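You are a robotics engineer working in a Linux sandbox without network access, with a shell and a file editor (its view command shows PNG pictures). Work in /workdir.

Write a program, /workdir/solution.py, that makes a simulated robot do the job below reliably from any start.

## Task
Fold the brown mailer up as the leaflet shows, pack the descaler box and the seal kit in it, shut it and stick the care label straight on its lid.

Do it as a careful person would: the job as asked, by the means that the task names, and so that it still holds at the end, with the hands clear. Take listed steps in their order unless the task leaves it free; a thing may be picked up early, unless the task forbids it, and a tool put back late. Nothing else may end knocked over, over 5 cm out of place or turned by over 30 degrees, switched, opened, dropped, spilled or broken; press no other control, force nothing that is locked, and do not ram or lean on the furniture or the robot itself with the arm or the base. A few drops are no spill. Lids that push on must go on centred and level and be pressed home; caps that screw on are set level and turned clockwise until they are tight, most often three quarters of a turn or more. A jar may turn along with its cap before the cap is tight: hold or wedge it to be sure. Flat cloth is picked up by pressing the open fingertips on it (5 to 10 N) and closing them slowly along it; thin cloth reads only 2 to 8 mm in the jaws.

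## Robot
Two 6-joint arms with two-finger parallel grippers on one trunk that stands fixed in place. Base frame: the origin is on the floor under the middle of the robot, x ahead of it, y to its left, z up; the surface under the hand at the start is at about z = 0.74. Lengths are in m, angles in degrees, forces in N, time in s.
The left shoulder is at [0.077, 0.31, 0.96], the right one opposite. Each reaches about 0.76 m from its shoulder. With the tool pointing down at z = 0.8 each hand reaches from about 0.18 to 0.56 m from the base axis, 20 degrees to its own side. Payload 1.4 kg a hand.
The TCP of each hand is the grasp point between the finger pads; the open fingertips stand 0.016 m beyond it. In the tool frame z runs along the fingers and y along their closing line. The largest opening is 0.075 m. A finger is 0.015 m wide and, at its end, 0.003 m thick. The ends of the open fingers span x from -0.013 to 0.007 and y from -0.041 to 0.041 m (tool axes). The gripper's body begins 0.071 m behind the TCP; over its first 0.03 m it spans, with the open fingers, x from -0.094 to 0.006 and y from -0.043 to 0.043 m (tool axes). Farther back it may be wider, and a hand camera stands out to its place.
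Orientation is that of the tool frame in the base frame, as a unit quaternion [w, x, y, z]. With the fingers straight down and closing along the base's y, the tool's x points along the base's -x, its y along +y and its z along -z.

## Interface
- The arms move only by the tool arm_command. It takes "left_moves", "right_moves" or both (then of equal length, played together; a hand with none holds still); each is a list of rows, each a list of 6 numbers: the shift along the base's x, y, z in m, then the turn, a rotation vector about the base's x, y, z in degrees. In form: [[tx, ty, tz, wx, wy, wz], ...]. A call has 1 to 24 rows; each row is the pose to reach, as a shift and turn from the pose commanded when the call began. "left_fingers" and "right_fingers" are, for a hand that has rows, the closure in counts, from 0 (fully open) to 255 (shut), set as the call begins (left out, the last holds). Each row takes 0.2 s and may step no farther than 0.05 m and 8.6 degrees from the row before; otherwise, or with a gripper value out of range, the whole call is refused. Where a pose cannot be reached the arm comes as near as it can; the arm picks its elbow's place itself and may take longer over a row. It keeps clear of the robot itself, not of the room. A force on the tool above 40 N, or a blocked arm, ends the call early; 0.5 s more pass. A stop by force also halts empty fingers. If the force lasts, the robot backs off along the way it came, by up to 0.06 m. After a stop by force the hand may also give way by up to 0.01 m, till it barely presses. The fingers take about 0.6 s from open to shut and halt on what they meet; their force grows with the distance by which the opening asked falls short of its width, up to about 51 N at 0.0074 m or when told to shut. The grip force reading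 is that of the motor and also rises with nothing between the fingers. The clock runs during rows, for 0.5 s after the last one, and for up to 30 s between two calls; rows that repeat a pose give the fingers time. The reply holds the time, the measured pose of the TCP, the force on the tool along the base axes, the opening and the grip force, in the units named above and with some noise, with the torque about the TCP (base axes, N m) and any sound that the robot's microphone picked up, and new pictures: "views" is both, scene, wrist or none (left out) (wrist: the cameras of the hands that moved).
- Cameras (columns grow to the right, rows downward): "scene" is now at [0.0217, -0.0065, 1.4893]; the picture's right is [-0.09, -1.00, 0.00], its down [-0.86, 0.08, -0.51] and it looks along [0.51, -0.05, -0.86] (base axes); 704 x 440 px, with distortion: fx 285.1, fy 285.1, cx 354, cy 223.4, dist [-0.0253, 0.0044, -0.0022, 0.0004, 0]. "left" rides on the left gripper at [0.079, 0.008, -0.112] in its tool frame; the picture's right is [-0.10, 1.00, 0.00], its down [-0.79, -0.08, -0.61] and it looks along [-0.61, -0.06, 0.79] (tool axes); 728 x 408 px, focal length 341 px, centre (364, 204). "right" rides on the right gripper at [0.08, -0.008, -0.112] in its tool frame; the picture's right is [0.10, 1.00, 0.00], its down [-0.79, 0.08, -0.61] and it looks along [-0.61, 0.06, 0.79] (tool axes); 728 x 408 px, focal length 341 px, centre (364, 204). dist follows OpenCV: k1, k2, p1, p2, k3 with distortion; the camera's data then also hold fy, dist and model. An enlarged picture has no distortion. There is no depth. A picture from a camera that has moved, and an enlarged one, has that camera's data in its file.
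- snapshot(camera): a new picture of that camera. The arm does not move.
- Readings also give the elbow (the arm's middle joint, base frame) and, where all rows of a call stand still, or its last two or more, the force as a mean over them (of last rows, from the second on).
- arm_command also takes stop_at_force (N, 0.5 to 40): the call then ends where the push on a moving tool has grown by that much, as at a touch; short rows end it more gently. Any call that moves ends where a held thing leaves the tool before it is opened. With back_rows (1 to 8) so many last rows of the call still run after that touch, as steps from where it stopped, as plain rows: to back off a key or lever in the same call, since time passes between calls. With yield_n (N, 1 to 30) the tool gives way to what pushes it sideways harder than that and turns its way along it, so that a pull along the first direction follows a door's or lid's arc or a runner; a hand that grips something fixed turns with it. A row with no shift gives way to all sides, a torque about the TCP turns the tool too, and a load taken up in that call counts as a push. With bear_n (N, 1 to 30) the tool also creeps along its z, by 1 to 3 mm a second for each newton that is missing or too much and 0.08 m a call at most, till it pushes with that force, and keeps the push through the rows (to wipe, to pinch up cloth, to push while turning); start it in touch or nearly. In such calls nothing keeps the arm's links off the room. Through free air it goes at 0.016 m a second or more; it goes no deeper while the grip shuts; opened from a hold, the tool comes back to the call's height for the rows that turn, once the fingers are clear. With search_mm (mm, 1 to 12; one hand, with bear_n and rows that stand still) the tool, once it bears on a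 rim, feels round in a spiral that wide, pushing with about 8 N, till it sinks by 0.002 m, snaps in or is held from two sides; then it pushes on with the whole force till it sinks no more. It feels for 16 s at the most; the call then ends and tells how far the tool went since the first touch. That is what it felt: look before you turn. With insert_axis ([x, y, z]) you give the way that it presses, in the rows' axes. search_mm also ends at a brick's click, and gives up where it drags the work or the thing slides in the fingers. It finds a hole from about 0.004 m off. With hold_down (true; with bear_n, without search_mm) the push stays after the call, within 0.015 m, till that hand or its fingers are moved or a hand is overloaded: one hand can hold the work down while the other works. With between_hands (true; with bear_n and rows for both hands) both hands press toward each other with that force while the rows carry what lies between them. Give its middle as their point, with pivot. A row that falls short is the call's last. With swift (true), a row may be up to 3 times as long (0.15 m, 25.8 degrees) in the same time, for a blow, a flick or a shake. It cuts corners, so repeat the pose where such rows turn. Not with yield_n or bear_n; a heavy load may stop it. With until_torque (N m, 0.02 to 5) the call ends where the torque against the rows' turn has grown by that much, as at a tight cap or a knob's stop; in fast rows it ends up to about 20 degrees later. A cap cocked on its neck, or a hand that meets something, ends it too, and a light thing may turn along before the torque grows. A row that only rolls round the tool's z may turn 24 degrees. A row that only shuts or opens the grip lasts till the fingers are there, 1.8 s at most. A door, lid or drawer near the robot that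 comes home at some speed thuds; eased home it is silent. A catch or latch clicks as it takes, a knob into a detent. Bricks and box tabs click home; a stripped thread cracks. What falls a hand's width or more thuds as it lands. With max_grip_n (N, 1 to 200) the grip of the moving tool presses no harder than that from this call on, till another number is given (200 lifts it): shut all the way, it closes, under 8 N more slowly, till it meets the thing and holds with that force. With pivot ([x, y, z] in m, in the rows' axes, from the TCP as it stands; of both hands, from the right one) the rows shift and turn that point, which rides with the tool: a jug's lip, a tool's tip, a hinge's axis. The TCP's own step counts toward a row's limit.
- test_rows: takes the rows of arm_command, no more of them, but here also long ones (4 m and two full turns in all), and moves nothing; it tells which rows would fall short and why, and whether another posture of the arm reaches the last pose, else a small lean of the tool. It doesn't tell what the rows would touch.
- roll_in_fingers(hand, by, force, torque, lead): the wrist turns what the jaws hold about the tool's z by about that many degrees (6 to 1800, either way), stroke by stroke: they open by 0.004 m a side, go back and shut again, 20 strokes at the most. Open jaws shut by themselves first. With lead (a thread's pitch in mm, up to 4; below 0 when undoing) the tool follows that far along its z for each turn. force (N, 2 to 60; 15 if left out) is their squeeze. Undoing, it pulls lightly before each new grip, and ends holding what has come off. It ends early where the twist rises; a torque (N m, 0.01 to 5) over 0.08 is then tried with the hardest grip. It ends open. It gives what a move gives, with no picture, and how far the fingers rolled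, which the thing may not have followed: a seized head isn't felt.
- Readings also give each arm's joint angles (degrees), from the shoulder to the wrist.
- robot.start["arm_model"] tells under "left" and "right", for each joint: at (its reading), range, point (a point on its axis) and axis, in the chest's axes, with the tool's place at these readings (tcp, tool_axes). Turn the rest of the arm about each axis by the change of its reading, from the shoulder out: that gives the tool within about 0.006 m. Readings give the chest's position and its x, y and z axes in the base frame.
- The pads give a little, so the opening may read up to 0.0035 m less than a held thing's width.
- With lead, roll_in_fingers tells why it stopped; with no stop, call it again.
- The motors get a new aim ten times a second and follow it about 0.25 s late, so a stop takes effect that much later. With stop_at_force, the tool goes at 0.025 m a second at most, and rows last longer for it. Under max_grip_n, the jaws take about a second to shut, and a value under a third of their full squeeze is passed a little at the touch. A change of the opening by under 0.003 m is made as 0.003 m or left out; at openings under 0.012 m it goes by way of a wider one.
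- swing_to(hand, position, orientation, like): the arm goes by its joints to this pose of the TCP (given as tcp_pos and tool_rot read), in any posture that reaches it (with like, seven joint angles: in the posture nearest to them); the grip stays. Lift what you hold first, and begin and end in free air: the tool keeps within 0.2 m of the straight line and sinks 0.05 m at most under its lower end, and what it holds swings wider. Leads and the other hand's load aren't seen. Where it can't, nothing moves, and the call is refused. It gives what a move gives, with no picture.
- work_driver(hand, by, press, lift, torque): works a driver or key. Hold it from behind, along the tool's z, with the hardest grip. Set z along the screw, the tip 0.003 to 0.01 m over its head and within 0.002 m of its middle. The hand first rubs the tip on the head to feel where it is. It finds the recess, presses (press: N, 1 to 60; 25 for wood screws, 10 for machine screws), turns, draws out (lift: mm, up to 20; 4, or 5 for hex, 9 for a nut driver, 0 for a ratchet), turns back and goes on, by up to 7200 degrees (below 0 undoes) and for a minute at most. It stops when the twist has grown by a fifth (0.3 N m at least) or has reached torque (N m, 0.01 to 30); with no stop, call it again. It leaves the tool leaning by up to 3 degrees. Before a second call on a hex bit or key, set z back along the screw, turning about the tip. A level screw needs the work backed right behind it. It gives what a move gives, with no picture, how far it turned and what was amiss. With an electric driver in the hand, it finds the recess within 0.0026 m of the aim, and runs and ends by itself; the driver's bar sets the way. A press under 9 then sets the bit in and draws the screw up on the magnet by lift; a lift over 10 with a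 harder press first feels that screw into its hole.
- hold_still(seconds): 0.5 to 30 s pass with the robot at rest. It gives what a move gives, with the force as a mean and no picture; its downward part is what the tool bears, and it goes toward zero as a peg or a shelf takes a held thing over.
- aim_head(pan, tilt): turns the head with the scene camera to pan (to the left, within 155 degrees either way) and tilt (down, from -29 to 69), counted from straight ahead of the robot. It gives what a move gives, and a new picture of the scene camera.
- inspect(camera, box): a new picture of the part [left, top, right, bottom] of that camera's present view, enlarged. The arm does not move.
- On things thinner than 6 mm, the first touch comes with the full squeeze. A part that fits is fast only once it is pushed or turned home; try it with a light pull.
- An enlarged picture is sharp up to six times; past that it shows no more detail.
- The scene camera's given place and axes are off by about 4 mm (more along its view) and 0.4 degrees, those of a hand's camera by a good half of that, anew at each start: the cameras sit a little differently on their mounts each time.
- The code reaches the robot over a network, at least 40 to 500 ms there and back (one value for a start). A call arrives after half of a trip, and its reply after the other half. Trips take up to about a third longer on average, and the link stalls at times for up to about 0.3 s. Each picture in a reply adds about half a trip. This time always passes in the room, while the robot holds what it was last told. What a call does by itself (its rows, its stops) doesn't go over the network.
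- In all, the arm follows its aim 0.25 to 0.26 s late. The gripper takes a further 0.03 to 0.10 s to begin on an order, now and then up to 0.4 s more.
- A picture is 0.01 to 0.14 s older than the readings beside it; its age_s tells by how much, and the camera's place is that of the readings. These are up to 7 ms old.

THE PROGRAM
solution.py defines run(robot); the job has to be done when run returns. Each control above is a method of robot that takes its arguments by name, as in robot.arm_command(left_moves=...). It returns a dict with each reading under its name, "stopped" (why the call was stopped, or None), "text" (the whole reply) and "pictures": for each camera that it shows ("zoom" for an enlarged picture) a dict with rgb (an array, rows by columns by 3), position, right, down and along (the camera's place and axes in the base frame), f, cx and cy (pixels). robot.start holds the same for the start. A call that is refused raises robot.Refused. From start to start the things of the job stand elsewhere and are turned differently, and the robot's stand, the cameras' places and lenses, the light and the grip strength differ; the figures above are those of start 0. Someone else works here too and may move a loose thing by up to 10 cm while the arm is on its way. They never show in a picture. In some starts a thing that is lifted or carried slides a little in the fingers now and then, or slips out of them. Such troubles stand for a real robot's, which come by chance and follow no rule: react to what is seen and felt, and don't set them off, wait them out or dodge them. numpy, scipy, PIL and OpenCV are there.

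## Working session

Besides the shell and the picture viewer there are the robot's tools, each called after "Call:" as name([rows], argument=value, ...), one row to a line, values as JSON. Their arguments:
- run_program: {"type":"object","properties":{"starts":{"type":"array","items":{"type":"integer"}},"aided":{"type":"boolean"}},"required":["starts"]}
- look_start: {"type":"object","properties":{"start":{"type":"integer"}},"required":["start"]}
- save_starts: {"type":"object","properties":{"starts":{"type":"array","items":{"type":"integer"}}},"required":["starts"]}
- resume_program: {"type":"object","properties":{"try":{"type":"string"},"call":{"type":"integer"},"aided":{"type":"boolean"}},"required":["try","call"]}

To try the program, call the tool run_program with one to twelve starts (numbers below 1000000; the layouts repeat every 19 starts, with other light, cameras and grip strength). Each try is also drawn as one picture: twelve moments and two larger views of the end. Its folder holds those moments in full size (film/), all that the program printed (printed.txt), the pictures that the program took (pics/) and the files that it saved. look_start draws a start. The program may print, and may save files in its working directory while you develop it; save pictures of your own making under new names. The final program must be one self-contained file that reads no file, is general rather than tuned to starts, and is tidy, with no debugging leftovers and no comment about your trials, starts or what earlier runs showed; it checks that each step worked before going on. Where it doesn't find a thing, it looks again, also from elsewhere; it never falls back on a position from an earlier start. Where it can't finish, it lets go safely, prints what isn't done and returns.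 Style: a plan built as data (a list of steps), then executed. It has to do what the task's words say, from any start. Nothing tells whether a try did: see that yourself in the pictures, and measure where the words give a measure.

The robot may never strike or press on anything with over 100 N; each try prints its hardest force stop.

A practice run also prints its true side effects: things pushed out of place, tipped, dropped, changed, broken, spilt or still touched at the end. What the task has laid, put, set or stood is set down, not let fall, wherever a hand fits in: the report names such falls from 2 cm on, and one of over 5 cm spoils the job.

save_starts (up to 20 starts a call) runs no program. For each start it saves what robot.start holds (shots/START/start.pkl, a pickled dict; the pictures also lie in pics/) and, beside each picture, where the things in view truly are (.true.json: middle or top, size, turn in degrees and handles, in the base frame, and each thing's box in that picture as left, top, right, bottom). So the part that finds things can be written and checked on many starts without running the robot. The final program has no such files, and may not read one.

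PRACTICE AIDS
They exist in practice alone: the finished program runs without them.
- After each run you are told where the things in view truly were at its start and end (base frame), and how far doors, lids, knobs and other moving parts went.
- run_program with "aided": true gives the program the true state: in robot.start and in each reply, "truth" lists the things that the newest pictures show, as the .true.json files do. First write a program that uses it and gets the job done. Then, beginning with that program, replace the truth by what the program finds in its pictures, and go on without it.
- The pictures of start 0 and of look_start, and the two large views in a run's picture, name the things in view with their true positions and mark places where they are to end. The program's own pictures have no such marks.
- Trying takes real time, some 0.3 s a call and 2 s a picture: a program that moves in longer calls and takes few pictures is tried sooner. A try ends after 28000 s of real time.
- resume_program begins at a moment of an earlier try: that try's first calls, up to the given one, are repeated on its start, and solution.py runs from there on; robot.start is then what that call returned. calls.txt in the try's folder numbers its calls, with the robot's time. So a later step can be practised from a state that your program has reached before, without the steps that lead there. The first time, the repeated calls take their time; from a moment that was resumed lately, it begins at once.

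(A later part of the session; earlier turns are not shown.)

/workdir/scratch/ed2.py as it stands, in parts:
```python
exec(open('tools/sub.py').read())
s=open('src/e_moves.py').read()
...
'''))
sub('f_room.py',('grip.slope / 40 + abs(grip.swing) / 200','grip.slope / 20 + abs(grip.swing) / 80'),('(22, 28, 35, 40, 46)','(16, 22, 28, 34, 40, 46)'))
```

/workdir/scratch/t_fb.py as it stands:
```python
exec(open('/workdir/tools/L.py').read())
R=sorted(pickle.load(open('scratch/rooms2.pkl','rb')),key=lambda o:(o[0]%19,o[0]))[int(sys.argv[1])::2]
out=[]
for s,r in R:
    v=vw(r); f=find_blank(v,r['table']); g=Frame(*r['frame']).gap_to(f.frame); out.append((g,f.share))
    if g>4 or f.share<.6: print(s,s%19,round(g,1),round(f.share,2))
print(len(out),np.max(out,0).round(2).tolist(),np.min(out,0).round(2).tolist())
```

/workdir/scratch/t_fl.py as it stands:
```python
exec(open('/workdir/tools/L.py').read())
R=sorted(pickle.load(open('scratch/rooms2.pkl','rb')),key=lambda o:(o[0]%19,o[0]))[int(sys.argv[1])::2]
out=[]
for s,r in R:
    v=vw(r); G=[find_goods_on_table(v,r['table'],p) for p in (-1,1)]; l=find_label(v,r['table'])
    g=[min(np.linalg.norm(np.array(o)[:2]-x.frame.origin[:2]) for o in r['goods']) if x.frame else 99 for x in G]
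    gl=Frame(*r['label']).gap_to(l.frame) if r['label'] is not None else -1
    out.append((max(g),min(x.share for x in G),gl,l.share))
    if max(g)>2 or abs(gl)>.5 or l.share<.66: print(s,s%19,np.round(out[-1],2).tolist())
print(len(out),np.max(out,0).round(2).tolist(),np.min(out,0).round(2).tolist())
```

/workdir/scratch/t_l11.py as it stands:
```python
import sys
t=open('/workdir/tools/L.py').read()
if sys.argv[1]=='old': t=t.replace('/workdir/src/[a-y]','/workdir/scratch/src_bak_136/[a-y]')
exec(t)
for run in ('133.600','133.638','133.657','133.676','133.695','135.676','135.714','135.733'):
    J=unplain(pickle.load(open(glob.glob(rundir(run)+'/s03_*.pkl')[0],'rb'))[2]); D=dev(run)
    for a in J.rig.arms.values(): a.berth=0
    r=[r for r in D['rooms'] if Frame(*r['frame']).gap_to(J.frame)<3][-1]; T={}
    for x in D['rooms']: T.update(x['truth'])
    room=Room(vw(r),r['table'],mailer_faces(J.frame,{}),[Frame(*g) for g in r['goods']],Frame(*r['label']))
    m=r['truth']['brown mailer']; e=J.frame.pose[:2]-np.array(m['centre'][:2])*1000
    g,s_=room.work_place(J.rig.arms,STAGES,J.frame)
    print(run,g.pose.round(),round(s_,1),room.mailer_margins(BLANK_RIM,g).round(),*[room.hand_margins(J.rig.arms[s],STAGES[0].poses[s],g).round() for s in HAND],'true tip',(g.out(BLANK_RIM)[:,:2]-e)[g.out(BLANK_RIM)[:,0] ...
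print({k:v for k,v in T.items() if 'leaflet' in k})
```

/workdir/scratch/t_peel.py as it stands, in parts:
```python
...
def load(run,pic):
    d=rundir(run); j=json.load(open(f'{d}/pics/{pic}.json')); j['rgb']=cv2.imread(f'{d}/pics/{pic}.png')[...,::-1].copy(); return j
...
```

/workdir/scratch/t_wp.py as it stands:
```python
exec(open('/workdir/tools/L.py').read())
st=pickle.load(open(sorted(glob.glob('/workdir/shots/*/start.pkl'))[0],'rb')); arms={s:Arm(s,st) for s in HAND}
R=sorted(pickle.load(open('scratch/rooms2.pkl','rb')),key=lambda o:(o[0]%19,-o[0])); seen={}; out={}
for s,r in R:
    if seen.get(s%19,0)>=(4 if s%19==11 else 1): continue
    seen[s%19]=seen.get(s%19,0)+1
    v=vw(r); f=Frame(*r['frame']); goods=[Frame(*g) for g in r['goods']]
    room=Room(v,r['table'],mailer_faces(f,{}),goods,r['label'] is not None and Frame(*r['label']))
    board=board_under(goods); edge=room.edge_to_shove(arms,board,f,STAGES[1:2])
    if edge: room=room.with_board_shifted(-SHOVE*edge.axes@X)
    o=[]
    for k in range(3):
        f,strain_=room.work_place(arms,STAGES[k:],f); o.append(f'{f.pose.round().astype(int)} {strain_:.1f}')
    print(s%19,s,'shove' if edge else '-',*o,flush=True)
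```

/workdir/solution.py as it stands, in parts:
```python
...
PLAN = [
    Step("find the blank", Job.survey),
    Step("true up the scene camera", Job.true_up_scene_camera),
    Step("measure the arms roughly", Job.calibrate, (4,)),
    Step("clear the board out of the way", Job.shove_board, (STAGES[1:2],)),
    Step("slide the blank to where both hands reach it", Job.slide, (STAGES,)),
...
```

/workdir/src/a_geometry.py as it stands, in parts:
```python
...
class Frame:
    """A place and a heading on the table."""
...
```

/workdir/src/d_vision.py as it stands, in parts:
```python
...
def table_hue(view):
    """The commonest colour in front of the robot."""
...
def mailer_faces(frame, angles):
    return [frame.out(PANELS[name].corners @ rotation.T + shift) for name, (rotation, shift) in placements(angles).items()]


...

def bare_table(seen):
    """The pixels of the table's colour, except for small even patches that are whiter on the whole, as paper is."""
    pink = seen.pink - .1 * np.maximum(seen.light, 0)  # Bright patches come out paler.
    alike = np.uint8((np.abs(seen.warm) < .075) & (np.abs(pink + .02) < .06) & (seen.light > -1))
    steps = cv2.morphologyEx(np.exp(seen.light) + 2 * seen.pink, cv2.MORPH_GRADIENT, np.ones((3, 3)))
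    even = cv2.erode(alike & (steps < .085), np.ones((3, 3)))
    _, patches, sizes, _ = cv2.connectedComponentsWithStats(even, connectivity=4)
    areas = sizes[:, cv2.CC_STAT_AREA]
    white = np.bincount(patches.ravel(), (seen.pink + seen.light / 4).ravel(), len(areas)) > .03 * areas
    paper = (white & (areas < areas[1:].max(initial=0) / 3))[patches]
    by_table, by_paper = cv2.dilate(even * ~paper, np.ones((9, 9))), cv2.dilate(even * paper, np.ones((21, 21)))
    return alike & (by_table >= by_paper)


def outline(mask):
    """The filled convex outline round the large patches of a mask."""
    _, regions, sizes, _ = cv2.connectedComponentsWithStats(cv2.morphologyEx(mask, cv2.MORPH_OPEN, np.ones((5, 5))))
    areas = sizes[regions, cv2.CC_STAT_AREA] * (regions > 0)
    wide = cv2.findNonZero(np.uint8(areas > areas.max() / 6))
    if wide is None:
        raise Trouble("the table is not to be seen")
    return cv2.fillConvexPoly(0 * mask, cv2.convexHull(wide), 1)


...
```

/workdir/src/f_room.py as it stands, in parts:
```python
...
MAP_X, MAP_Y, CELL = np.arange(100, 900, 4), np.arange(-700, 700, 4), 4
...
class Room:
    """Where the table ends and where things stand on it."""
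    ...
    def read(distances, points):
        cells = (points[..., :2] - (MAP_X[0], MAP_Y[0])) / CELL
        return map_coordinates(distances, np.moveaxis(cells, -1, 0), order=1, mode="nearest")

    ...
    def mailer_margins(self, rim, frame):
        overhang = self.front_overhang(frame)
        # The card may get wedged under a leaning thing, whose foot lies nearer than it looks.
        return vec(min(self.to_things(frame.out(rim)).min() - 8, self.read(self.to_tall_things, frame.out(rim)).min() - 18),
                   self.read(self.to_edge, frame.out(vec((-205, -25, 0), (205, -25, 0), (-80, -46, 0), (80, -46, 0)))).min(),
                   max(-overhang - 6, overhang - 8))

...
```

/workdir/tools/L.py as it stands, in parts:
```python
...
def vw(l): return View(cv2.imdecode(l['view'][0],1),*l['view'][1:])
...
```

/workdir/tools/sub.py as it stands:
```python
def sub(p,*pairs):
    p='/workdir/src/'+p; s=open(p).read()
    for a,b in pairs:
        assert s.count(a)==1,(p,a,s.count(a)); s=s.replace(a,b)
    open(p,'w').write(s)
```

View /workdir/scratch/v1.png

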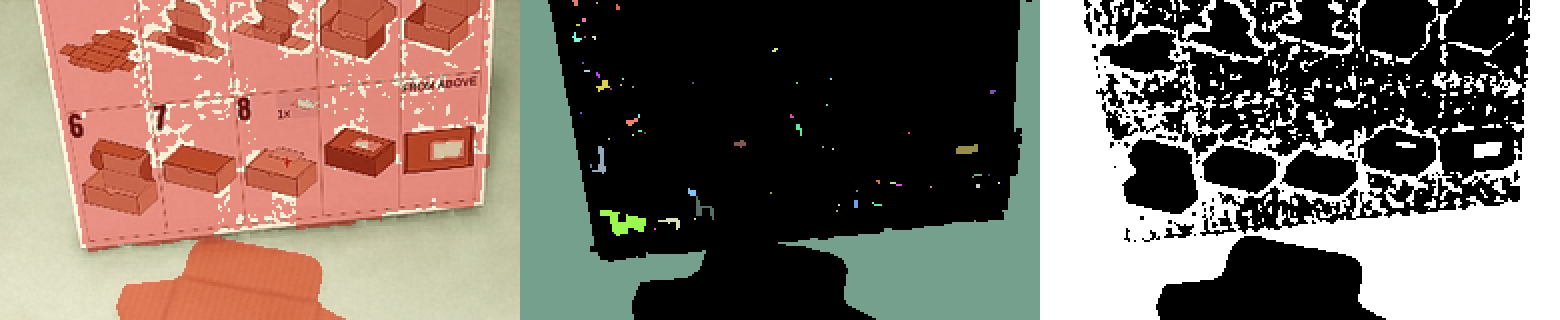

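```bash
cd /workdir && cat > scratch/t_bare6.py <<'EOF'
exec(open('/workdir/tools/L.py').read())
cur=bare_table
def variant(mode,a=0,b=0,dil=9):
    def fn(seen):
        pink = seen.pink - .1 * np.maximum(seen.light, 0)
        alike = np.uint8((np.abs(seen.warm) < .075) & (np.abs(pink + .02) < .06) & (seen.light > -1))
        steps = cv2.morphologyEx(np.exp(seen.light) + 2 * seen.pink, cv2.MORPH_GRADIENT, np.ones((3, 3)))
        even = cv2.erode(alike & (steps < .085), np.ones((3, 3)))
        _, patches, sizes, _ = cv2.connectedComponentsWithStats(even, connectivity=4)
        areas = sizes[:, cv2.CC_STAT_AREA]; w=seen.pink + seen.light / 4
        white = np.bincount(patches.ravel(), w.ravel(), len(areas)) > .03 * areas
        paper = (white & (areas < areas[1:].max(initial=0) / 3))[patches]
        by_table=cv2.dilate(even * ~paper, np.ones((dil, dil)))
        if mode=='only': return alike & by_table
        if mode=='px':
            pale=np.uint8((w>a)&(np.abs(seen.warm)<.075)&(seen.light>0))&(1-by_table)
            return alike & (by_table>=cv2.dilate(pale,np.ones((b,b))))
    return fn
names=['cur']+sys.argv[2:]; V=[cur]+[variant(*eval(a)) for a in sys.argv[2:]]
R=sorted(pickle.load(open('scratch/rooms2.pkl','rb')),key=lambda o:(o[0]%19,o[0]))
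gain,blur,noise=eval(sys.argv[1]); rng=np.random.default_rng(0)
S=[[] for _ in V]
for s,r in R:
    v=vw(r); f=Frame(*r['frame']); base=None
    room0=None
    im=v.rgb.astype(np.float32)*gain
    if blur: im=cv2.GaussianBlur(im,(0,0),blur)
    v2=v._replace(rgb=np.uint8(np.clip(im+noise*rng.normal(size=im.shape)+.5,0,255))); table=table_hue(v2)
    def mk(fn,v,table):
        global bare_table; bare_table=fn
        return Room(v,table,mailer_faces(f,{}),[Frame(*g) for g in r['goods']],r['label'] is not None and Frame(*r['label']))
    M=[mk(fn,v2,table) for fn in V]; ref=mk(cur,v,r['table']); ys=(MAP_Y>-160)&(MAP_Y<70); xs=MAP_X>560
    F=[np.array([MAP_X[xs][c.argmax()] if c.any() else 900 for c in (m.to_tall_things<0)[xs][:,ys].T],float) for m in M+[ref]]
    lo=np.min(F,0); y=MAP_Y[ys]; p=least_squares(lambda p:p[0]+p[1]*y-lo,[np.median(lo),0],loss='cauchy',f_scale=3).x; ok=np.abs(p[0]+p[1]*y-lo)<8
    near=(MAP_X<540)[:,None]&(np.abs(MAP_Y)<450); base=np.minimum(ref.to_tall_things,ref.to_board)
    for k,m in enumerate(M):
        e=(F[k]-p[0]-p[1]*y)[ok]; S[k].append((s,np.median(e),np.percentile(e,90),((np.minimum(m.to_tall_things,m.to_board)<0)&(base>8)&near).sum()))
for k,n in enumerate(names):
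    a=np.array(S[k]); print(f'{n:18} median behind',np.percentile(a[:,1],[50,90,100]),'p90 behind',np.percentile(a[:,2],[50,90,100]),'n>10:',(a[:,2]>10).sum(),'false',np.percentile(a[:,3],[50,90,100]))
EOF
V="'only', 'px',.04,7 'px',.04,11 'px',.04,7,7"; (python3 scratch/t_bare6.py 1,0,0 $V > scratch/o0.txt; python3 scratch/t_bare6.py 1,0,3 $V >> scratch/o0.txt) & cd /workdir; V="'only', 'px',.04,7 'px',.04,11 'px',.04,7,7"; python3 scratch/t_bare6.py 1,1,0 $V > scratch/o1.txt; python3 scratch/t_bare6.py 1.05,.5,0 $V >> scratch/o1.txt; wait; cat scratch/o0.txt scratch/o1.txt
```

```text
cur                median behind [ 8.  10.4 14.2] p90 behind [10.5 13.5 28.7] n>10: 64 false [0. 0. 0.]
'only',            median behind [1.5 2.9 4.6] p90 behind [ 5.6  8.5 11. ] n>10: 6 false [ 0.  10.8 35. ]
'px',.04,7         median behind [ 1.9  3.7 11.7] p90 behind [ 6.1  9.3 18.8] n>10: 9 false [ 0.   0.8 25. ]
'px',.04,11        median behind [1.5 3.1 8.5] p90 behind [ 5.6  8.9 18.3] n>10: 7 false [ 0.  1. 28.]
'px',.04,7,7       median behind [ 0.2  1.5 11.7] p90 behind [ 2.9  6.5 18.8] n>10: 3 false [ 0.  1. 25.]
cur                median behind [ 9.6 13.6 20.3] p90 behind [14.5 30.2 50.6] n>10: 75 false [0. 0. 1.]
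'only',            median behind [0.7 2.  4.1] p90 behind [ 4.9  7.9 10.6] n>10: 3 false [ 2.  25.6 95. ]
'px',.04,7         median behind [ 1.9  4.3 13. ] p90 behind [ 5.5 10.8 43.7] n>10: 15 false [ 0.  1. 24.]
'px',.04,11        median behind [0.9 2.3 8.4] p90 behind [ 5.4  8.3 41. ] n>10: 5 false [ 0.  3. 26.]
'px',.04,7,7       median behind [ 0.8  3.7 13. ] p90 behind [ 3.3 10.  28.2] n>10: 11 false [ 0.  2. 24.]
cur                median behind [ 5.1  8.6 13.7] p90 behind [ 8.3 11.1 23.4] n>10: 27 false [ 0.  0. 78.]
'only',            median behind [1.2 4.7 7.6] p90 behind [ 5.7  8.8 23.4] n>10: 5 false [ 0. 10. 78.]
'px',.04,7         median behind [ 2.6  6.1 13. ] p90 behind [ 6.5 10.1 28.2] n>10: 11 false [ 0.  1. 81.]
'px',.04,11        median behind [ 1.5  5.3 10.2] p90 behind [ 5.7  9.1 23.4] n>10: 7 false [ 0.  2. 81.]
'px',.04,7,7       median behind [ 1.1  4.6 13. ] p90 behind [ 4.6  8.9 28.2] n>10: 8 false [ 0.   1.8 81. ]
cur                median behind [ 7.2 10.  12.2] p90 behind [10.  12.4 26.3] n>10: 52 false [  0.   0. 126.]
'only',            median behind [1.3 3.1 4.7] p90 behind [ 5.8  8.9 26.3] n>10: 3 false [  0.   12.8 130. ]
'px',.04,7         median behind [ 1.9  4.2 39.5] p90 behind [ 6.3 10.1 65.2] n>10: 11 false [  0.   1. 129.]
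'px',.04,11        median behind [ 1.5  3.8 33.7] p90 behind [ 5.9  9.4 65.2] n>10: 6 false [  0.   2. 129.]
'px',.04,7,7       median behind [ 0.3  3.  39.5] p90 behind [ 4.4  7.6 65.2] n>10: 8 false [  0.   1. 129.]
```

```bash
cd /workdir && python3 - <<'EOF'
s=open('scratch/t_bare6.py').read()
s=s.replace("    return fn\n","""        if mode=='both':
            pale=np.uint8((w>a)&(np.abs(seen.warm)<.075))&(1-by_table)|even*paper
            return alike & (by_table>=cv2.dilate(pale,np.ones((b,b))))
        if mode=='dens':
            pale=cv2.blur(np.float32((w>a)&(np.abs(seen.warm)<.075)),(b,b))>.2
            return alike & (by_table>=pale)
    return fn
""")
s=s.replace("'false',np.percentile(a[:,3],[50,90,100]))","'false',np.percentile(a[:,3],[50,90,100]),a[np.argsort(-a[:,2])[:3],0],a[np.argsort(-a[:,3])[:2],0])")
open('scratch/t_bare6.py','w').write(s)
EOF
V="'only', 'both',.03,11 'both',.04,15 'dens',.03,11"; (python3 scratch/t_bare6.py 1,0,0 $V > scratch/o0.txt; python3 scratch/t_bare6.py 1,0,3 $V >> scratch/o0.txt) & cd /workdir; V="'only', 'both',.03,11 'both',.04,15 'dens',.03,11"; python3 scratch/t_bare6.py 1,1,0 $V > scratch/o1.txt; python3 scratch/t_bare6.py 1.05,.5,0 $V >> scratch/o1.txt; wait; cat scratch/o0.txt scratch/o1.txt | grep -v ^cur
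```

```text
'only',            median behind [-0.   0.2  1.2] p90 behind [3.4 6.3 7.2] n>10: 0 false [ 0.  10.8 35. ] [609. 313. 411.] [416. 429.]
'both',.03,11      median behind [-0.   0.2  1.2] p90 behind [3.4 6.3 7.2] n>10: 0 false [ 0.  1. 28.] [609. 313. 411.] [416. 720.]
'both',.04,15      median behind [-0.   0.2  1.2] p90 behind [ 3.5  6.3 11.5] n>10: 1 false [ 0.   1.8 29. ] [198. 609. 313.] [416. 720.]
'dens',.03,11      median behind [0.2 1.3 6.9] p90 behind [ 3.6  6.4 13.8] n>10: 1 false [ 0.  0. 23.] [198. 609. 313.] [416. 720.]
'only',            median behind [-0.   0.3  1.4] p90 behind [3.4 5.8 7.4] n>10: 0 false [ 2.  25.6 95. ] [408. 199. 323.] [193. 416.]
'both',.03,11      median behind [-0.   0.3  1.4] p90 behind [3.4 5.8 7.4] n>10: 0 false [ 0.  4. 26.] [408. 199. 323.] [416.  17.]
'both',.04,15      median behind [-0.   0.3  1.4] p90 behind [3.4 5.8 7.4] n>10: 0 false [ 0.   6.8 27. ] [408. 199. 323.] [416.  17.]
'dens',.03,11      median behind [1.  3.5 6. ] p90 behind [ 4.6  7.  18.2] n>10: 3 false [ 0.  1. 22.] [609. 198. 402.] [416. 720.]
'only',            median behind [0.3 4.6 7.4] p90 behind [ 4.1  8.3 23. ] n>10: 5 false [ 0. 10. 78.] [222. 439. 195.] [417. 714.]
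'both',.03,11      median behind [0.3 4.6 7.4] p90 behind [ 4.3  8.3 23. ] n>10: 5 false [ 0.  2. 78.] [222. 439. 195.] [417. 416.]
'both',.04,15      median behind [0.3 4.6 7.4] p90 behind [ 4.3  8.6 23. ] n>10: 5 false [ 0.   2.8 78. ] [222. 439. 195.] [417. 416.]
'dens',.03,11      median behind [0.8 4.9 9.8] p90 behind [ 4.4  8.6 23. ] n>10: 7 false [ 0.  1. 78.] [222. 198. 439.] [417. 416.]
'only',            median behind [0.  0.8 3.4] p90 behind [ 4.   6.7 26.4] n>10: 2 false [  0.   12.8 130. ] [609.  12. 416.] [427.  11.]
'both',.03,11      median behind [0.  0.8 3.4] p90 behind [ 4.   6.7 26.4] n>10: 2 false [  0.   2. 129.] [609.  12. 416.] [427.  11.]
'both',.04,15      median behind [0.  0.8 3.4] p90 behind [ 4.   6.7 26.4] n>10: 3 false [  0.    2.8 129. ] [609.  12. 198.] [427.  11.]
'dens',.03,11      median behind [ 0.3  1.8 15.4] p90 behind [ 4.2  7.  26.4] n>10: 5 false [  0.   1. 129.] [609. 195. 313.] [427.  11.]
```

```bash
cd /workdir && python3 - <<'EOF'
exec(open('tools/sub.py').read())
s=open('src/d_vision.py').read()
a=s.index('def bare_table'); b=s.index('def outline')
new='''def bare_table(seen):
    """The pixels of the table's colour, except where they are a shade whiter and set off from it, as paper is."""
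    pink = seen.pink - .1 * np.maximum(seen.light, 0)  # Bright patches come out paler.
    neutral, whiter = np.abs(seen.warm) < .075, seen.pink + seen.light / 4 - .03
    alike = np.uint8(neutral & (np.abs(pink + .02) < .06) & (seen.light > -1))
    steps = cv2.morphologyEx(np.exp(seen.light) + 2 * seen.pink, cv2.MORPH_GRADIENT, np.ones((3, 3)))
    even = cv2.erode(alike & (steps < .085), np.ones((3, 3)))
    _, patches, sizes, _ = cv2.connectedComponentsWithStats(even, connectivity=4)
    areas = sizes[:, cv2.CC_STAT_AREA]
    paper = (np.bincount(patches.ravel(), whiter.ravel(), len(areas)) > 0) & (areas < areas[1:].max(initial=0) / 3)
    by_table = cv2.dilate(even * ~paper[patches], np.ones((9, 9)))
    by_paper = cv2.dilate((1 - by_table) * (neutral & (whiter > 0)), np.ones((11, 11)))
    return alike & (by_table >= by_paper)


'''
open('src/d_vision.py','w').write(s[:a]+new+s[b:])
sub('f_room.py',('frame.out(rim)).min() - 18)','frame.out(rim)).min() - 15)'),
('# The card may get wedged under a leaning thing, whose foot lies nearer than it looks.','# The card may get wedged under a leaning thing.'))
EOF
python3 scratch/t_bare6.py 1,0,0 "'only',"; python3 scratch/t_l11.py new > scratch/o1.txt & cd /workdir; python3 scratch/t_wp.py > scratch/o0.txt; wait; cat scratch/o1.txt scratch/o0.txt; python3 scratch/t_fb.py 0 > scratch/o0.txt & cd /workdir; python3 scratch/t_fb.py 1; wait; cat scratch/o0.txt; cat mk.sh
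```

```text
cur                median behind [-0.   0.2  1.2] p90 behind [3.5 6.3 7.2] n>10: 0 false [0. 0. 0.] [609. 313. 411.] [  0. 209.]
'only',            median behind [-0.   0.2  1.2] p90 behind [3.5 6.3 7.2] n>10: 0 false [ 0.   7.8 22. ] [609. 313. 411.] [429. 216.]
133.600 [ 341.   25. -102.] 8.1 [-8. 92. 44.] [91.  6. 26. 12.] [91.  4. 29.  9.] true tip [588.  27.]
133.638 [ 341.   36. -102.] 8.8 [-12.  94.  51.] [84.  8. 36. 15.] [89.  6. 26.  6.] true tip [589.  45.]
133.657 [ 345.   27. -104.] 7.6 [-8. 91. 54.] [94.  5. 21.  7.] [96. 13. 29. 16.] true tip [593.  22.]
133.676 [ 335.   44. -102.] 9.5 [-16.  90.  45.] [84.  5. 40. 15.] [89.  6. 47. 93.] true tip [589.  49.]
133.695 [ 347.   67. -101.] 9.4 [-15.  86.  34.] [70.  6. 49. 26.] [84.  4. 31. 94.] true tip [588.  65.]
135.676 [ 335.   40. -102.] 9.6 [-16.  88.  41.] [86.  4. 36. 15.] [90.  6. 62. 93.] true tip [590.  45.]
135.714 [ 347.   30. -104.] 8.1 [-9. 90. 52.] [93.  4. 24.  9.] [95. 12. 29. 18.] true tip [594.  25.]
135.733 [ 347.   21. -104.] 7.9 [-8. 93. 52.] [94.  6. 20.  6.] [96. 11. 29. 14.] true tip [593.  21.]
{}
0 703 shove [367 -61 -97] 1.0 [379 -46 -84] 1.0 [383 -28 -90] 0.1
1 704 - [367   4 -96] 0.6 [371  -6 -96] 0.8 [359  -9 -91] 0.3
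2 610 - [389 -86 -94] 0.6 [389 -86 -90] 0.8 [389 -86 -90] 0.1
3 611 - [397 -12 -90] 0.5 [399 -11 -90] 0.2 [403 -18 -94] 0.2
4 1011 shove [407 -50 -92] 0.5 [407 -50 -90] 0.3 [411 -51 -92] 0.3
5 404 shove [377  37 -92] 0.5 [379  36 -91] 0.3 [ 375   25 -100] 0.1
6 405 shove [407 -28 -91] 0.6 [409 -28 -90] 0.3 [411 -28 -95] 0.2
7 406 - [394   8 -91] 1.0 [396  11 -89] 0.9 [401  25 -99] 0.4
8 407 - [409 -41 -92] 0.5 [411 -36 -90] 0.3 [413 -37 -92] 0.2
9 427 - [395 -21 -88] 1.0 [397 -12 -87] 0.7 [405 -18 -96] 0.2
10 409 shove [353 -34 -95] 5.1 [375 -52 -90] 1.8 [381 -16 -91] 0.2
11 733 shove [ 337   72 -101] 10.7 [375  73 -92] 1.0 [371  55 -98] 0.3
11 714 shove [ 337   30 -104] 6.0 [377  72 -92] 1.2 [369  56 -96] 0.3
11 695 shove [ 333   65 -102] 7.2 [375  76 -93] 1.1 [365  56 -95] 0.3
11 676 shove [ 337   18 -104] 9.1 [375  67 -90] 0.9 [367  49 -96] 0.3
12 715 - [393 -49 -91] 0.4 [391 -95 -90] 0.3 [391 -63 -90] 0.1
13 602 - [373 -83 -90] 1.0 [377 -92 -90] 0.7 [377 -59 -98] 0.1
14 603 - [ 365 -117  -96] 1.6 [ 375 -120  -93] 0.8 [385 -61 -88] 0.1
15 604 - [402 -99 -92] 1.0 [ 401 -105  -90] 0.5 [405 -96 -90] 0.2
16 605 - [367 -83 -96] 0.6 [409 -66 -90] 0.3 [413 -57 -92] 0.2
17 720 - [367  10 -95] 0.7 [371   0 -91] 0.6 [369 -15 -97] 0.2
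18 721 shove [369 -56 -94] 0.6 [379 -29 -84] 0.4 [385 -24 -88] 0.1
51 [0.0, 1.0] [0.0, 0.78]
52 [0.0, 1.0] [0.0, 0.8]
#!/bin/bash
# mk.sh [resume.pkl] [from] [until] [experiment.py]  -> development solution.py
cd /workdir; cat src/[a-y]_*.py src/z_dev.py > solution.py
python3 - "$1" "$2" "$3" >> solution.py <<'P'
import sys; print(f"RESUME, FROM, UNTIL, PAD = {sys.argv[1]!r}, {sys.argv[2]!r}, {sys.argv[3]!r}, {__import__("os").environ.get("PAD", 0)}")
P
[ -n "$4" ] && cat "$4" >> solution.py
python3 -c "exec(open('/workdir/solution.py').read())"
```

```bash
cd /workdir; ls src; cat mk.sh; wc -l src/*.py solution.py; diff <(cat src/[a-y]_*.py) scratch/solution_final_136.py | head -150
```

```text
a_geometry.py
b_arm.py
c_motion.py
d_vision.py
e_moves.py
f_room.py
g_job.py
z_dev.py
#!/bin/bash
# mk.sh [resume.pkl] [from] [until] [experiment.py]  -> development solution.py
cd /workdir; cat src/[a-y]_*.py src/z_dev.py > solution.py
python3 - "$1" "$2" "$3" >> solution.py <<'P'
import sys; print(f"RESUME, FROM, UNTIL, PAD = {sys.argv[1]!r}, {sys.argv[2]!r}, {sys.argv[3]!r}, {__import__("os").environ.get("PAD", 0)}")
P
[ -n "$4" ] && cat "$4" >> solution.py
python3 -c "exec(open('/workdir/solution.py').read())"
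   222 src/a_geometry.py
   158 src/b_arm.py
   236 src/c_motion.py
   328 src/d_vision.py
   490 src/e_moves.py
   246 src/f_room.py
   526 src/g_job.py
   129 src/z_dev.py
  2200 solution.py
  4535 total
255c255
<         self.errors, self.berth = USUAL_ERRORS, 0
---
>         self.errors = USUAL_ERRORS
390d389
< WIDER_BERTH = 5  # An arm that was kept off the trunk is given so much more room from then on.
581,582d579
<                 for side in tracks:
<                     self.arms[side].berth += WIDER_BERTH * ("robot's body" in reply["text"])
753c750
<     """The pixels of the table's colour, except where they are a shade whiter and set off from it, as paper is."""
---
>     """The pixels of the table's colour, except for small even patches that are whiter on the whole, as paper is."""
755,756c752
<     neutral, whiter = np.abs(seen.warm) < .075, seen.pink + seen.light / 4 - .03
<     alike = np.uint8(neutral & (np.abs(pink + .02) < .06) & (seen.light > -1))
---
>     alike = np.uint8((np.abs(seen.warm) < .075) & (np.abs(pink + .02) < .06) & (seen.light > -1))
761,763c757,759
<     paper = (np.bincount(patches.ravel(), whiter.ravel(), len(areas)) > 0) & (areas < areas[1:].max(initial=0) / 3)
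<     by_table = cv2.dilate(even * ~paper[patches], np.ones((9, 9)))
<     by_paper = cv2.dilate((1 - by_table) * (neutral & (whiter > 0)), np.ones((11, 11)))
---
>     white = np.bincount(patches.ravel(), (seen.pink + seen.light / 4).ravel(), len(areas)) > .03 * areas
>     paper = (white & (areas < areas[1:].max(initial=0) / 3))[patches]
>     by_table, by_paper = cv2.dilate(even * ~paper, np.ones((9, 9))), cv2.dilate(even * paper, np.ones((21, 21)))
1519,1520d1514
<         to_trunk = min(np.maximum(read_body[..., 0] - TRUNK_FRONT, read_body[..., 2] - TRUNK_TOP).min(),
<                        from_shoulder.min() - SHOULDER_RADIUS) - arm.berth
1522c1516
<                    min(to_trunk, 3 * to_trunk - 10),  # The last millimetres count threefold, as the robot will not move without them.
---
>                    min(np.maximum(read_body[..., 0] - TRUNK_FRONT, read_body[..., 2] - TRUNK_TOP).min(), from_shoulder.min() - SHOULDER_RADIUS),
1532,1533c1526,1527
<         # The card may get wedged under a leaning thing.
<         return vec(min(self.to_things(frame.out(rim)).min() - 8, self.read(self.to_tall_things, frame.out(rim)).min() - 15),
---
>         # The card may get wedged under a leaning thing, whose foot lies nearer than it looks.
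>         return vec(min(self.to_things(frame.out(rim)).min() - 8, self.read(self.to_tall_things, frame.out(rim)).min() - 18),
```

```bash
cd /workdir; cp -r src scratch/src_bak_137; cat src/[a-y]_*.py > solution.py; python3 -c "exec(open('solution.py').read()); print(len(PLAN))"; rm -rf __pycache__; (timeout 280 python3 scratch/t_fl.py 0 > scratch/fl0.txt 2>&1 & timeout 280 python3 scratch/t_fl.py 1 > scratch/fl1.txt 2>&1; wait); tail -n 15 scratch/fl0.txt; tail -n 15 scratch/fl1.txt
```

```text
36
52 [0.0, 0.84, 0.0, 1.0] [0.0, 0.54, 0.0, 0.77]
193 3 [0.0, 0.63, -1.0, 0.99]
51 [0.0, 0.84, 0.0, 1.0] [0.0, 0.53, -1.0, 0.77]
```

```bash
cd /workdir; cat scratch/t_fl.py; sed -n '/^def bare_table/,/^def /p' src/d_vision.py
```

```text
exec(open('/workdir/tools/L.py').read())
R=sorted(pickle.load(open('scratch/rooms2.pkl','rb')),key=lambda o:(o[0]%19,o[0]))[int(sys.argv[1])::2]
out=[]
for s,r in R:
    v=vw(r); G=[find_goods_on_table(v,r['table'],p) for p in (-1,1)]; l=find_label(v,r['table'])
    g=[min(np.linalg.norm(np.array(o)[:2]-x.frame.origin[:2]) for o in r['goods']) if x.frame else 99 for x in G]
    gl=Frame(*r['label']).gap_to(l.frame) if r['label'] is not None else -1
    out.append((max(g),min(x.share for x in G),gl,l.share))
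    if max(g)>2 or abs(gl)>.5 or l.share<.66: print(s,s%19,np.round(out[-1],2).tolist())
print(len(out),np.max(out,0).round(2).tolist(),np.min(out,0).round(2).tolist())
def bare_table(seen):
    """The pixels of the table's colour, except where they are a shade whiter and set off from it, as paper is."""
    pink = seen.pink - .1 * np.maximum(seen.light, 0)  # Bright patches come out paler.
    neutral, whiter = np.abs(seen.warm) < .075, seen.pink + seen.light / 4 - .03
    alike = np.uint8(neutral & (np.abs(pink + .02) < .06) & (seen.light > -1))
    steps = cv2.morphologyEx(np.exp(seen.light) + 2 * seen.pink, cv2.MORPH_GRADIENT, np.ones((3, 3)))
    even = cv2.erode(alike & (steps < .085), np.ones((3, 3)))
    _, patches, sizes, _ = cv2.connectedComponentsWithStats(even, connectivity=4)
    areas = sizes[:, cv2.CC_STAT_AREA]
    paper = (np.bincount(patches.ravel(), whiter.ravel(), len(areas)) > 0) & (areas < areas[1:].max(initial=0) / 3)
    by_table = cv2.dilate(even * ~paper[patches], np.ones((9, 9)))
    by_paper = cv2.dilate((1 - by_table) * (neutral & (whiter > 0)), np.ones((11, 11)))
    return alike & (by_table >= by_paper)


def outline(mask):
```

Call:
run_program(starts=[809,828,751,760,761,762,763,765,766,767,768,772])

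```text
start 809: the program ran to its end; ended at 1340 s after 547 calls; force stops 0; side effects: none; picture: runs/137_start809/film.png
truly, at the start (base frame, m): brown mailer middle [0.279, 0.106, 0.741], turned -106.0 degrees; descaler box middle [0.337, 0.342, 0.758], turned -89.0 degrees; brown mailer inside top [0.283, 0.105, 0.742], turned -106.0 degrees; seal kit middle [0.421, 0.347, 0.758], turned -84.0 degrees; care label middle [0.308, -0.315, 0.815], turned -71.0 degrees; brown mailer right wall top middle [0.241, -0.03, 0.741], turned to -0.0 degrees (shut 90.0, open 0.0); care set board middle [0.379, 0.344, 0.745], turned -87.0 degrees; brown mailer right inner wall middle [0.232, -0.059, 0.741], turned to -0.0 degrees (shut 90.0, open 0.0); brown mailer right outer wall middle [0.249, 0.001, 0.741], turned to -0.0 degrees (shut 90.0, open 0.0); brown mailer right back ear middle [0.323, -0.008, 0.741], turned to -0.0 degrees (shut 90.0, open 0.0); brown mailer left inner wall middle [0.326, 0.272, 0.741], turned to -0.0 degrees (shut 90.0, open 0.0); brown mailer left wall top middle [0.318, 0.242, 0.741], turned to -0.1 degrees (shut 90.0, open 0.0); brown mailer right front ear middle [0.182, 0.032, 0.741], turned to 0.0 degrees (shut 90.0, open 0.0); brown mailer left outer wall middle [0.309, 0.212, 0.741], turned to 0.0 degrees (shut 90.0, open 0.0); brown mailer right lid wing middle [0.397, -0.025, 0.741], turned to -0.0 degrees (shut 90.0, open 0.0); brown mailer left front ear middle [0.236, 0.221, 0.741], turned to -0.0 degrees (shut 90.0, open 0.0)
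truly, at the end (base frame, m): brown mailer middle [0.407, 0.065, 0.741], turned -74.0 degrees; seal kit middle [0.402, 0.093, 0.751], turned -165.0 degrees; care label middle [0.412, 0.046, 0.798], turned -75.0 degrees; care set board middle [0.376, 0.382, 0.744], turned -87.0 degrees; label feeder middle [0.365, -0.296, 0.777], turned -71.0 degrees; trim ring middle [0.481, 0.52, 0.758], turned -90.0 degrees; trim ring middle [0.481, 0.59, 0.758], turned -90.0 degrees; panel dial middle [0.529, 0.52, 0.756], turned -90.0 degrees; panel dial rack middle [0.521, 0.555, 0.749], turned -90.0 degrees; panel dial middle [0.529, 0.59, 0.756], turned -90.0 degrees; display bezel middle [0.569, 0.555, 0.753], turned -90.0 degrees; brown mailer left wall top middle [0.386, 0.141, 0.799], turned to 94.5 degrees (shut 90.0, open 0.0); brown mailer left outer wall middle [0.385, 0.143, 0.77], turned to 89.6 degrees (shut 90.0, open 0.0); brown mailer left front ear middle [0.36, 0.134, 0.768], turned to 89.8 degrees (shut 90.0, open 0.0); brown mailer left inner wall middle [0.386, 0.138, 0.77], turned to 84.8 degrees (shut 90.0, open 0.0); brown mailer left lid wing middle [0.389, 0.133, 0.776], turned to 97.7 degrees (shut 90.0, open 0.0)
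truly, parts that move: brown mailer right wall top turns from 90 (shut) to 0 (open) degrees: -0 at the start, -0 to 102.6 on the way, 94.5 at the end; brown mailer right inner wall turns from 90 (shut) to 0 (open) degrees: -0 at the start, -0 to 111.9 on the way, 84.8 at the end; brown mailer right outer wall turns from 90 (shut) to 0 (open) degrees: -0 at the start, -0.2 to 90.5 on the way, 89.6 at the end; brown mailer right back ear turns from 90 (shut) to 0 (open) degrees: -0 at the start, -28.1 to 166.7 on the way, 90 at the end; brown mailer left inner wall turns from 90 (shut) to 0 (open) degrees: -0 at the start, -0 to 107.9 on the way, 84.8 at the end; brown mailer left wall top turns from 90 (shut) to 0 (open) degrees: -0.1 at the start, -0.1 to 97.3 on the way, 94.5 at the end; brown mailer right front ear turns from 90 (shut) to 0 (open) degrees: 0 at the start, -20.3 to 169.5 on the way, 89.9 at the end; brown mailer left outer wall turns from 90 (shut) to 0 (open) degrees: 0 at the start, -0.2 to 90.5 on the way, 89.6 at the end
The mailer is folded, packed, shut and labelled.

start 828: the program ran to its end; ended at 945 s after 383 calls; force stops 0; side effects: none; picture: runs/137_start828/film.png
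truly, at the start (base frame, m): brown mailer middle [0.279, 0.106, 0.741], turned -106.0 degrees; descaler box middle [0.337, 0.342, 0.758], turned -89.0 degrees; brown mailer inside top [0.283, 0.105, 0.742], turned -106.0 degrees; seal kit middle [0.421, 0.347, 0.758], turned -84.0 degrees; care label middle [0.308, -0.315, 0.815], turned -71.0 degrees; brown mailer right outer wall middle [0.249, 0.001, 0.741], turned to -0.0 degrees (shut 90.0, open 0.0); brown mailer right wall top middle [0.241, -0.03, 0.741], turned to -0.0 degrees (shut 90.0, open 0.0); brown mailer left wall top middle [0.318, 0.242, 0.741], turned to -0.1 degrees (shut 90.0, open 0.0); brown mailer left outer wall middle [0.309, 0.212, 0.741], turned to 0.0 degrees (shut 90.0, open 0.0); brown mailer right back ear middle [0.323, -0.008, 0.741], turned to -0.0 degrees (shut 90.0, open 0.0); brown mailer left inner wall middle [0.326, 0.272, 0.741], turned to -0.0 degrees (shut 90.0, open 0.0); brown mailer right inner wall middle [0.232, -0.059, 0.741], turned to -0.0 degrees (shut 90.0, open 0.0); brown mailer left front ear middle [0.236, 0.221, 0.741], turned to -0.0 degrees (shut 90.0, open 0.0); brown mailer left back ear middle [0.376, 0.181, 0.741], turned to 0.0 degrees (shut 90.0, open 0.0); brown mailer right front ear middle [0.182, 0.032, 0.741], turned to 0.0 degrees (shut 90.0, open 0.0); brown mailer right lid wing middle [0.397, -0.025, 0.741], turned to -0.0 degrees (shut 90.0, open 0.0)
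truly, at the end (base frame, m): brown mailer middle [0.343, 0.061, 0.741], turned -100.0 degrees; descaler box middle [0.334, 0.383, 0.757], turned -90.0 degrees; brown mailer inside top [0.346, 0.06, 0.742], turned -100.0 degrees; seal kit middle [0.417, 0.387, 0.757], turned -85.0 degrees; care label middle [0.308, -0.315, 0.815], turned -71.0 degrees; care set board middle [0.376, 0.386, 0.744], turned -87.0 degrees; label feeder middle [0.365, -0.296, 0.777], turned -71.0 degrees; trim ring middle [0.481, 0.52, 0.758], turned -90.0 degrees; trim ring middle [0.481, 0.59, 0.758], turned -90.0 degrees; panel dial middle [0.529, 0.52, 0.756], turned -90.0 degrees; brown mailer left inner wall middle [0.372, 0.229, 0.75], turned to 14.7 degrees (shut 90.0, open 0.0); panel dial rack middle [0.521, 0.555, 0.749], turned -90.0 degrees; panel dial middle [0.529, 0.59, 0.756], turned -90.0 degrees; brown mailer left wall top middle [0.367, 0.2, 0.741], turned to 3.7 degrees (shut 90.0, open 0.0); brown mailer left front ear middle [0.289, 0.17, 0.75], turned to -0.0 degrees (shut 90.0, open 0.0); display bezel middle [0.569, 0.555, 0.753], turned -90.0 degrees
truly, parts that move: brown mailer right outer wall turns from 90 (shut) to 0 (open) degrees: -0 at the start, -0 to 2.7 on the way, 0 at the end; brown mailer right wall top turns from 90 (shut) to 0 (open) degrees: -0 at the start, -0 to 24.8 on the way, 8.3 at the end; brown mailer left wall top turns from 90 (shut) to 0 (open) degrees: -0.1 at the start, -0.1 to 16.6 on the way, 3.7 at the end; brown mailer left outer wall turns from 90 (shut) to 0 (open) degrees: 0 at the start, 0 to 0.5 on the way, 0 at the end; brown mailer right back ear turns from 90 (shut) to 0 (open) degrees: -0 at the start, -0 to 0.2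 on the way, 0.1 at the end; brown mailer left inner wall turns from 90 (shut) to 0 (open) degrees: -0 at the start, -0.1 to 35.4 on the way, 14.7 at the end; brown mailer right inner wall turns from 90 (shut) to 0 (open) degrees: -0 at the start, -0 to 20.7 on the way, 6.2 at the end; brown mailer left front ear turns from 90 (shut) to 0 (open) degrees: -0 at the start, -0 to -0 on the way, -0 at the end
Trying again to raise the lid, as the back wall does not stay where it was folded.
Trying again to raise the lid, as the back wall does not stay where it was folded.
Stopped, as the back wall does not stay where it was folded. Not done: raise the lid; fold up the back wall; straighten the right lid wing; make room for folding the walls; fold up the front wall; fold in the right back ear; fold in the right front ear; fold in the left back ear; fold in the left front ear; set the back wall upright; roll the left side wall; roll the right side wall; make room for packing and shutting; pack the descaler box; pack the seal kit; square the goods in the tray; turn the left lid wing forward; fold in the left lid wing; turn the right lid wing forward; fold in the right lid wing; crease the tuck flap; shut the lid; stick the label on the lid; press the label on; take the hands away.

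start 751: the program ran to its end; ended at 1373 s after 556 calls; force stops 0; side effects: none; picture: runs/137_start751/film.png
truly, at the start (base frame, m): brown mailer middle [0.319, -0.005, 0.741], turned -75.0 degrees; descaler box middle [0.353, 0.281, 0.757], turned -157.0 degrees; brown mailer inside top [0.323, -0.004, 0.742], turned -75.0 degrees; seal kit middle [0.389, 0.205, 0.757], turned -152.0 degrees; care label middle [0.416, -0.363, 0.815], turned -79.0 degrees; brown mailer left outer wall middle [0.29, 0.101, 0.741], turned to -0.0 degrees (shut 90.0, open 0.0); brown mailer left wall top middle [0.282, 0.132, 0.741], turned to -0.0 degrees (shut 90.0, open 0.0); brown mailer left back ear middle [0.364, 0.109, 0.741], turned to 0.0 degrees (shut 90.0, open 0.0); brown mailer left inner wall middle [0.274, 0.161, 0.741], turned to -0.0 degrees (shut 90.0, open 0.0); brown mailer left front ear middle [0.223, 0.071, 0.741], turned to -0.0 degrees (shut 90.0, open 0.0); brown mailer left lid wing middle [0.439, 0.125, 0.741], turned to 0.0 degrees (shut 90.0, open 0.0); care set board middle [0.371, 0.243, 0.744], turned -154.0 degrees; brown mailer back wall middle [0.392, 0.015, 0.741], turned to -0.0 degrees (shut 90.0, open 0.0); brown mailer right front ear middle [0.274, -0.119, 0.741], turned to -0.0 degrees (shut 90.0, open 0.0); brown mailer front wall middle [0.247, -0.024, 0.741], turned to 0.0 degrees (shut 90.0, open 0.0); brown mailer right outer wall middle [0.348, -0.111, 0.741], turned to -0.0 degrees (shut 90.0, open 0.0)
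truly, at the end (base frame, m): brown mailer middle [0.405, -0.031, 0.741], turned -76.0 degrees; seal kit middle [0.4, -0.005, 0.751], turned -167.0 degrees; care label middle [0.409, -0.049, 0.798], turned -77.0 degrees; trim ring middle [0.481, 0.49, 0.758], turned -90.0 degrees; trim ring middle [0.481, 0.42, 0.758], turned -90.0 degrees; care set board middle [0.359, 0.273, 0.744], turned -155.0 degrees; label feeder middle [0.475, -0.352, 0.777], turned -79.0 degrees; panel dial rack middle [0.521, 0.455, 0.749], turned -90.0 degrees; panel dial middle [0.529, 0.49, 0.756], turned -90.0 degrees; panel dial middle [0.529, 0.42, 0.756], turned -90.0 degrees; display bezel middle [0.569, 0.455, 0.753], turned -90.0 degrees; fascia middle [0.641, 0.55, 0.76], turned -90.0 degrees; brown mailer right front ear middle [0.398, -0.114, 0.768], turned to 89.8 degrees (shut 90.0, open 0.0); brown mailer right wall top middle [0.424, -0.108, 0.799], turned to 92.2 degrees (shut 90.0, open 0.0); brown mailer right outer wall middle [0.424, -0.11, 0.77], turned to 89.6 degrees (shut 90.0, open 0.0); brown mailer right inner wall middle [0.423, -0.105, 0.771], turned to 87.1 degrees (shut 90.0, open 0.0)
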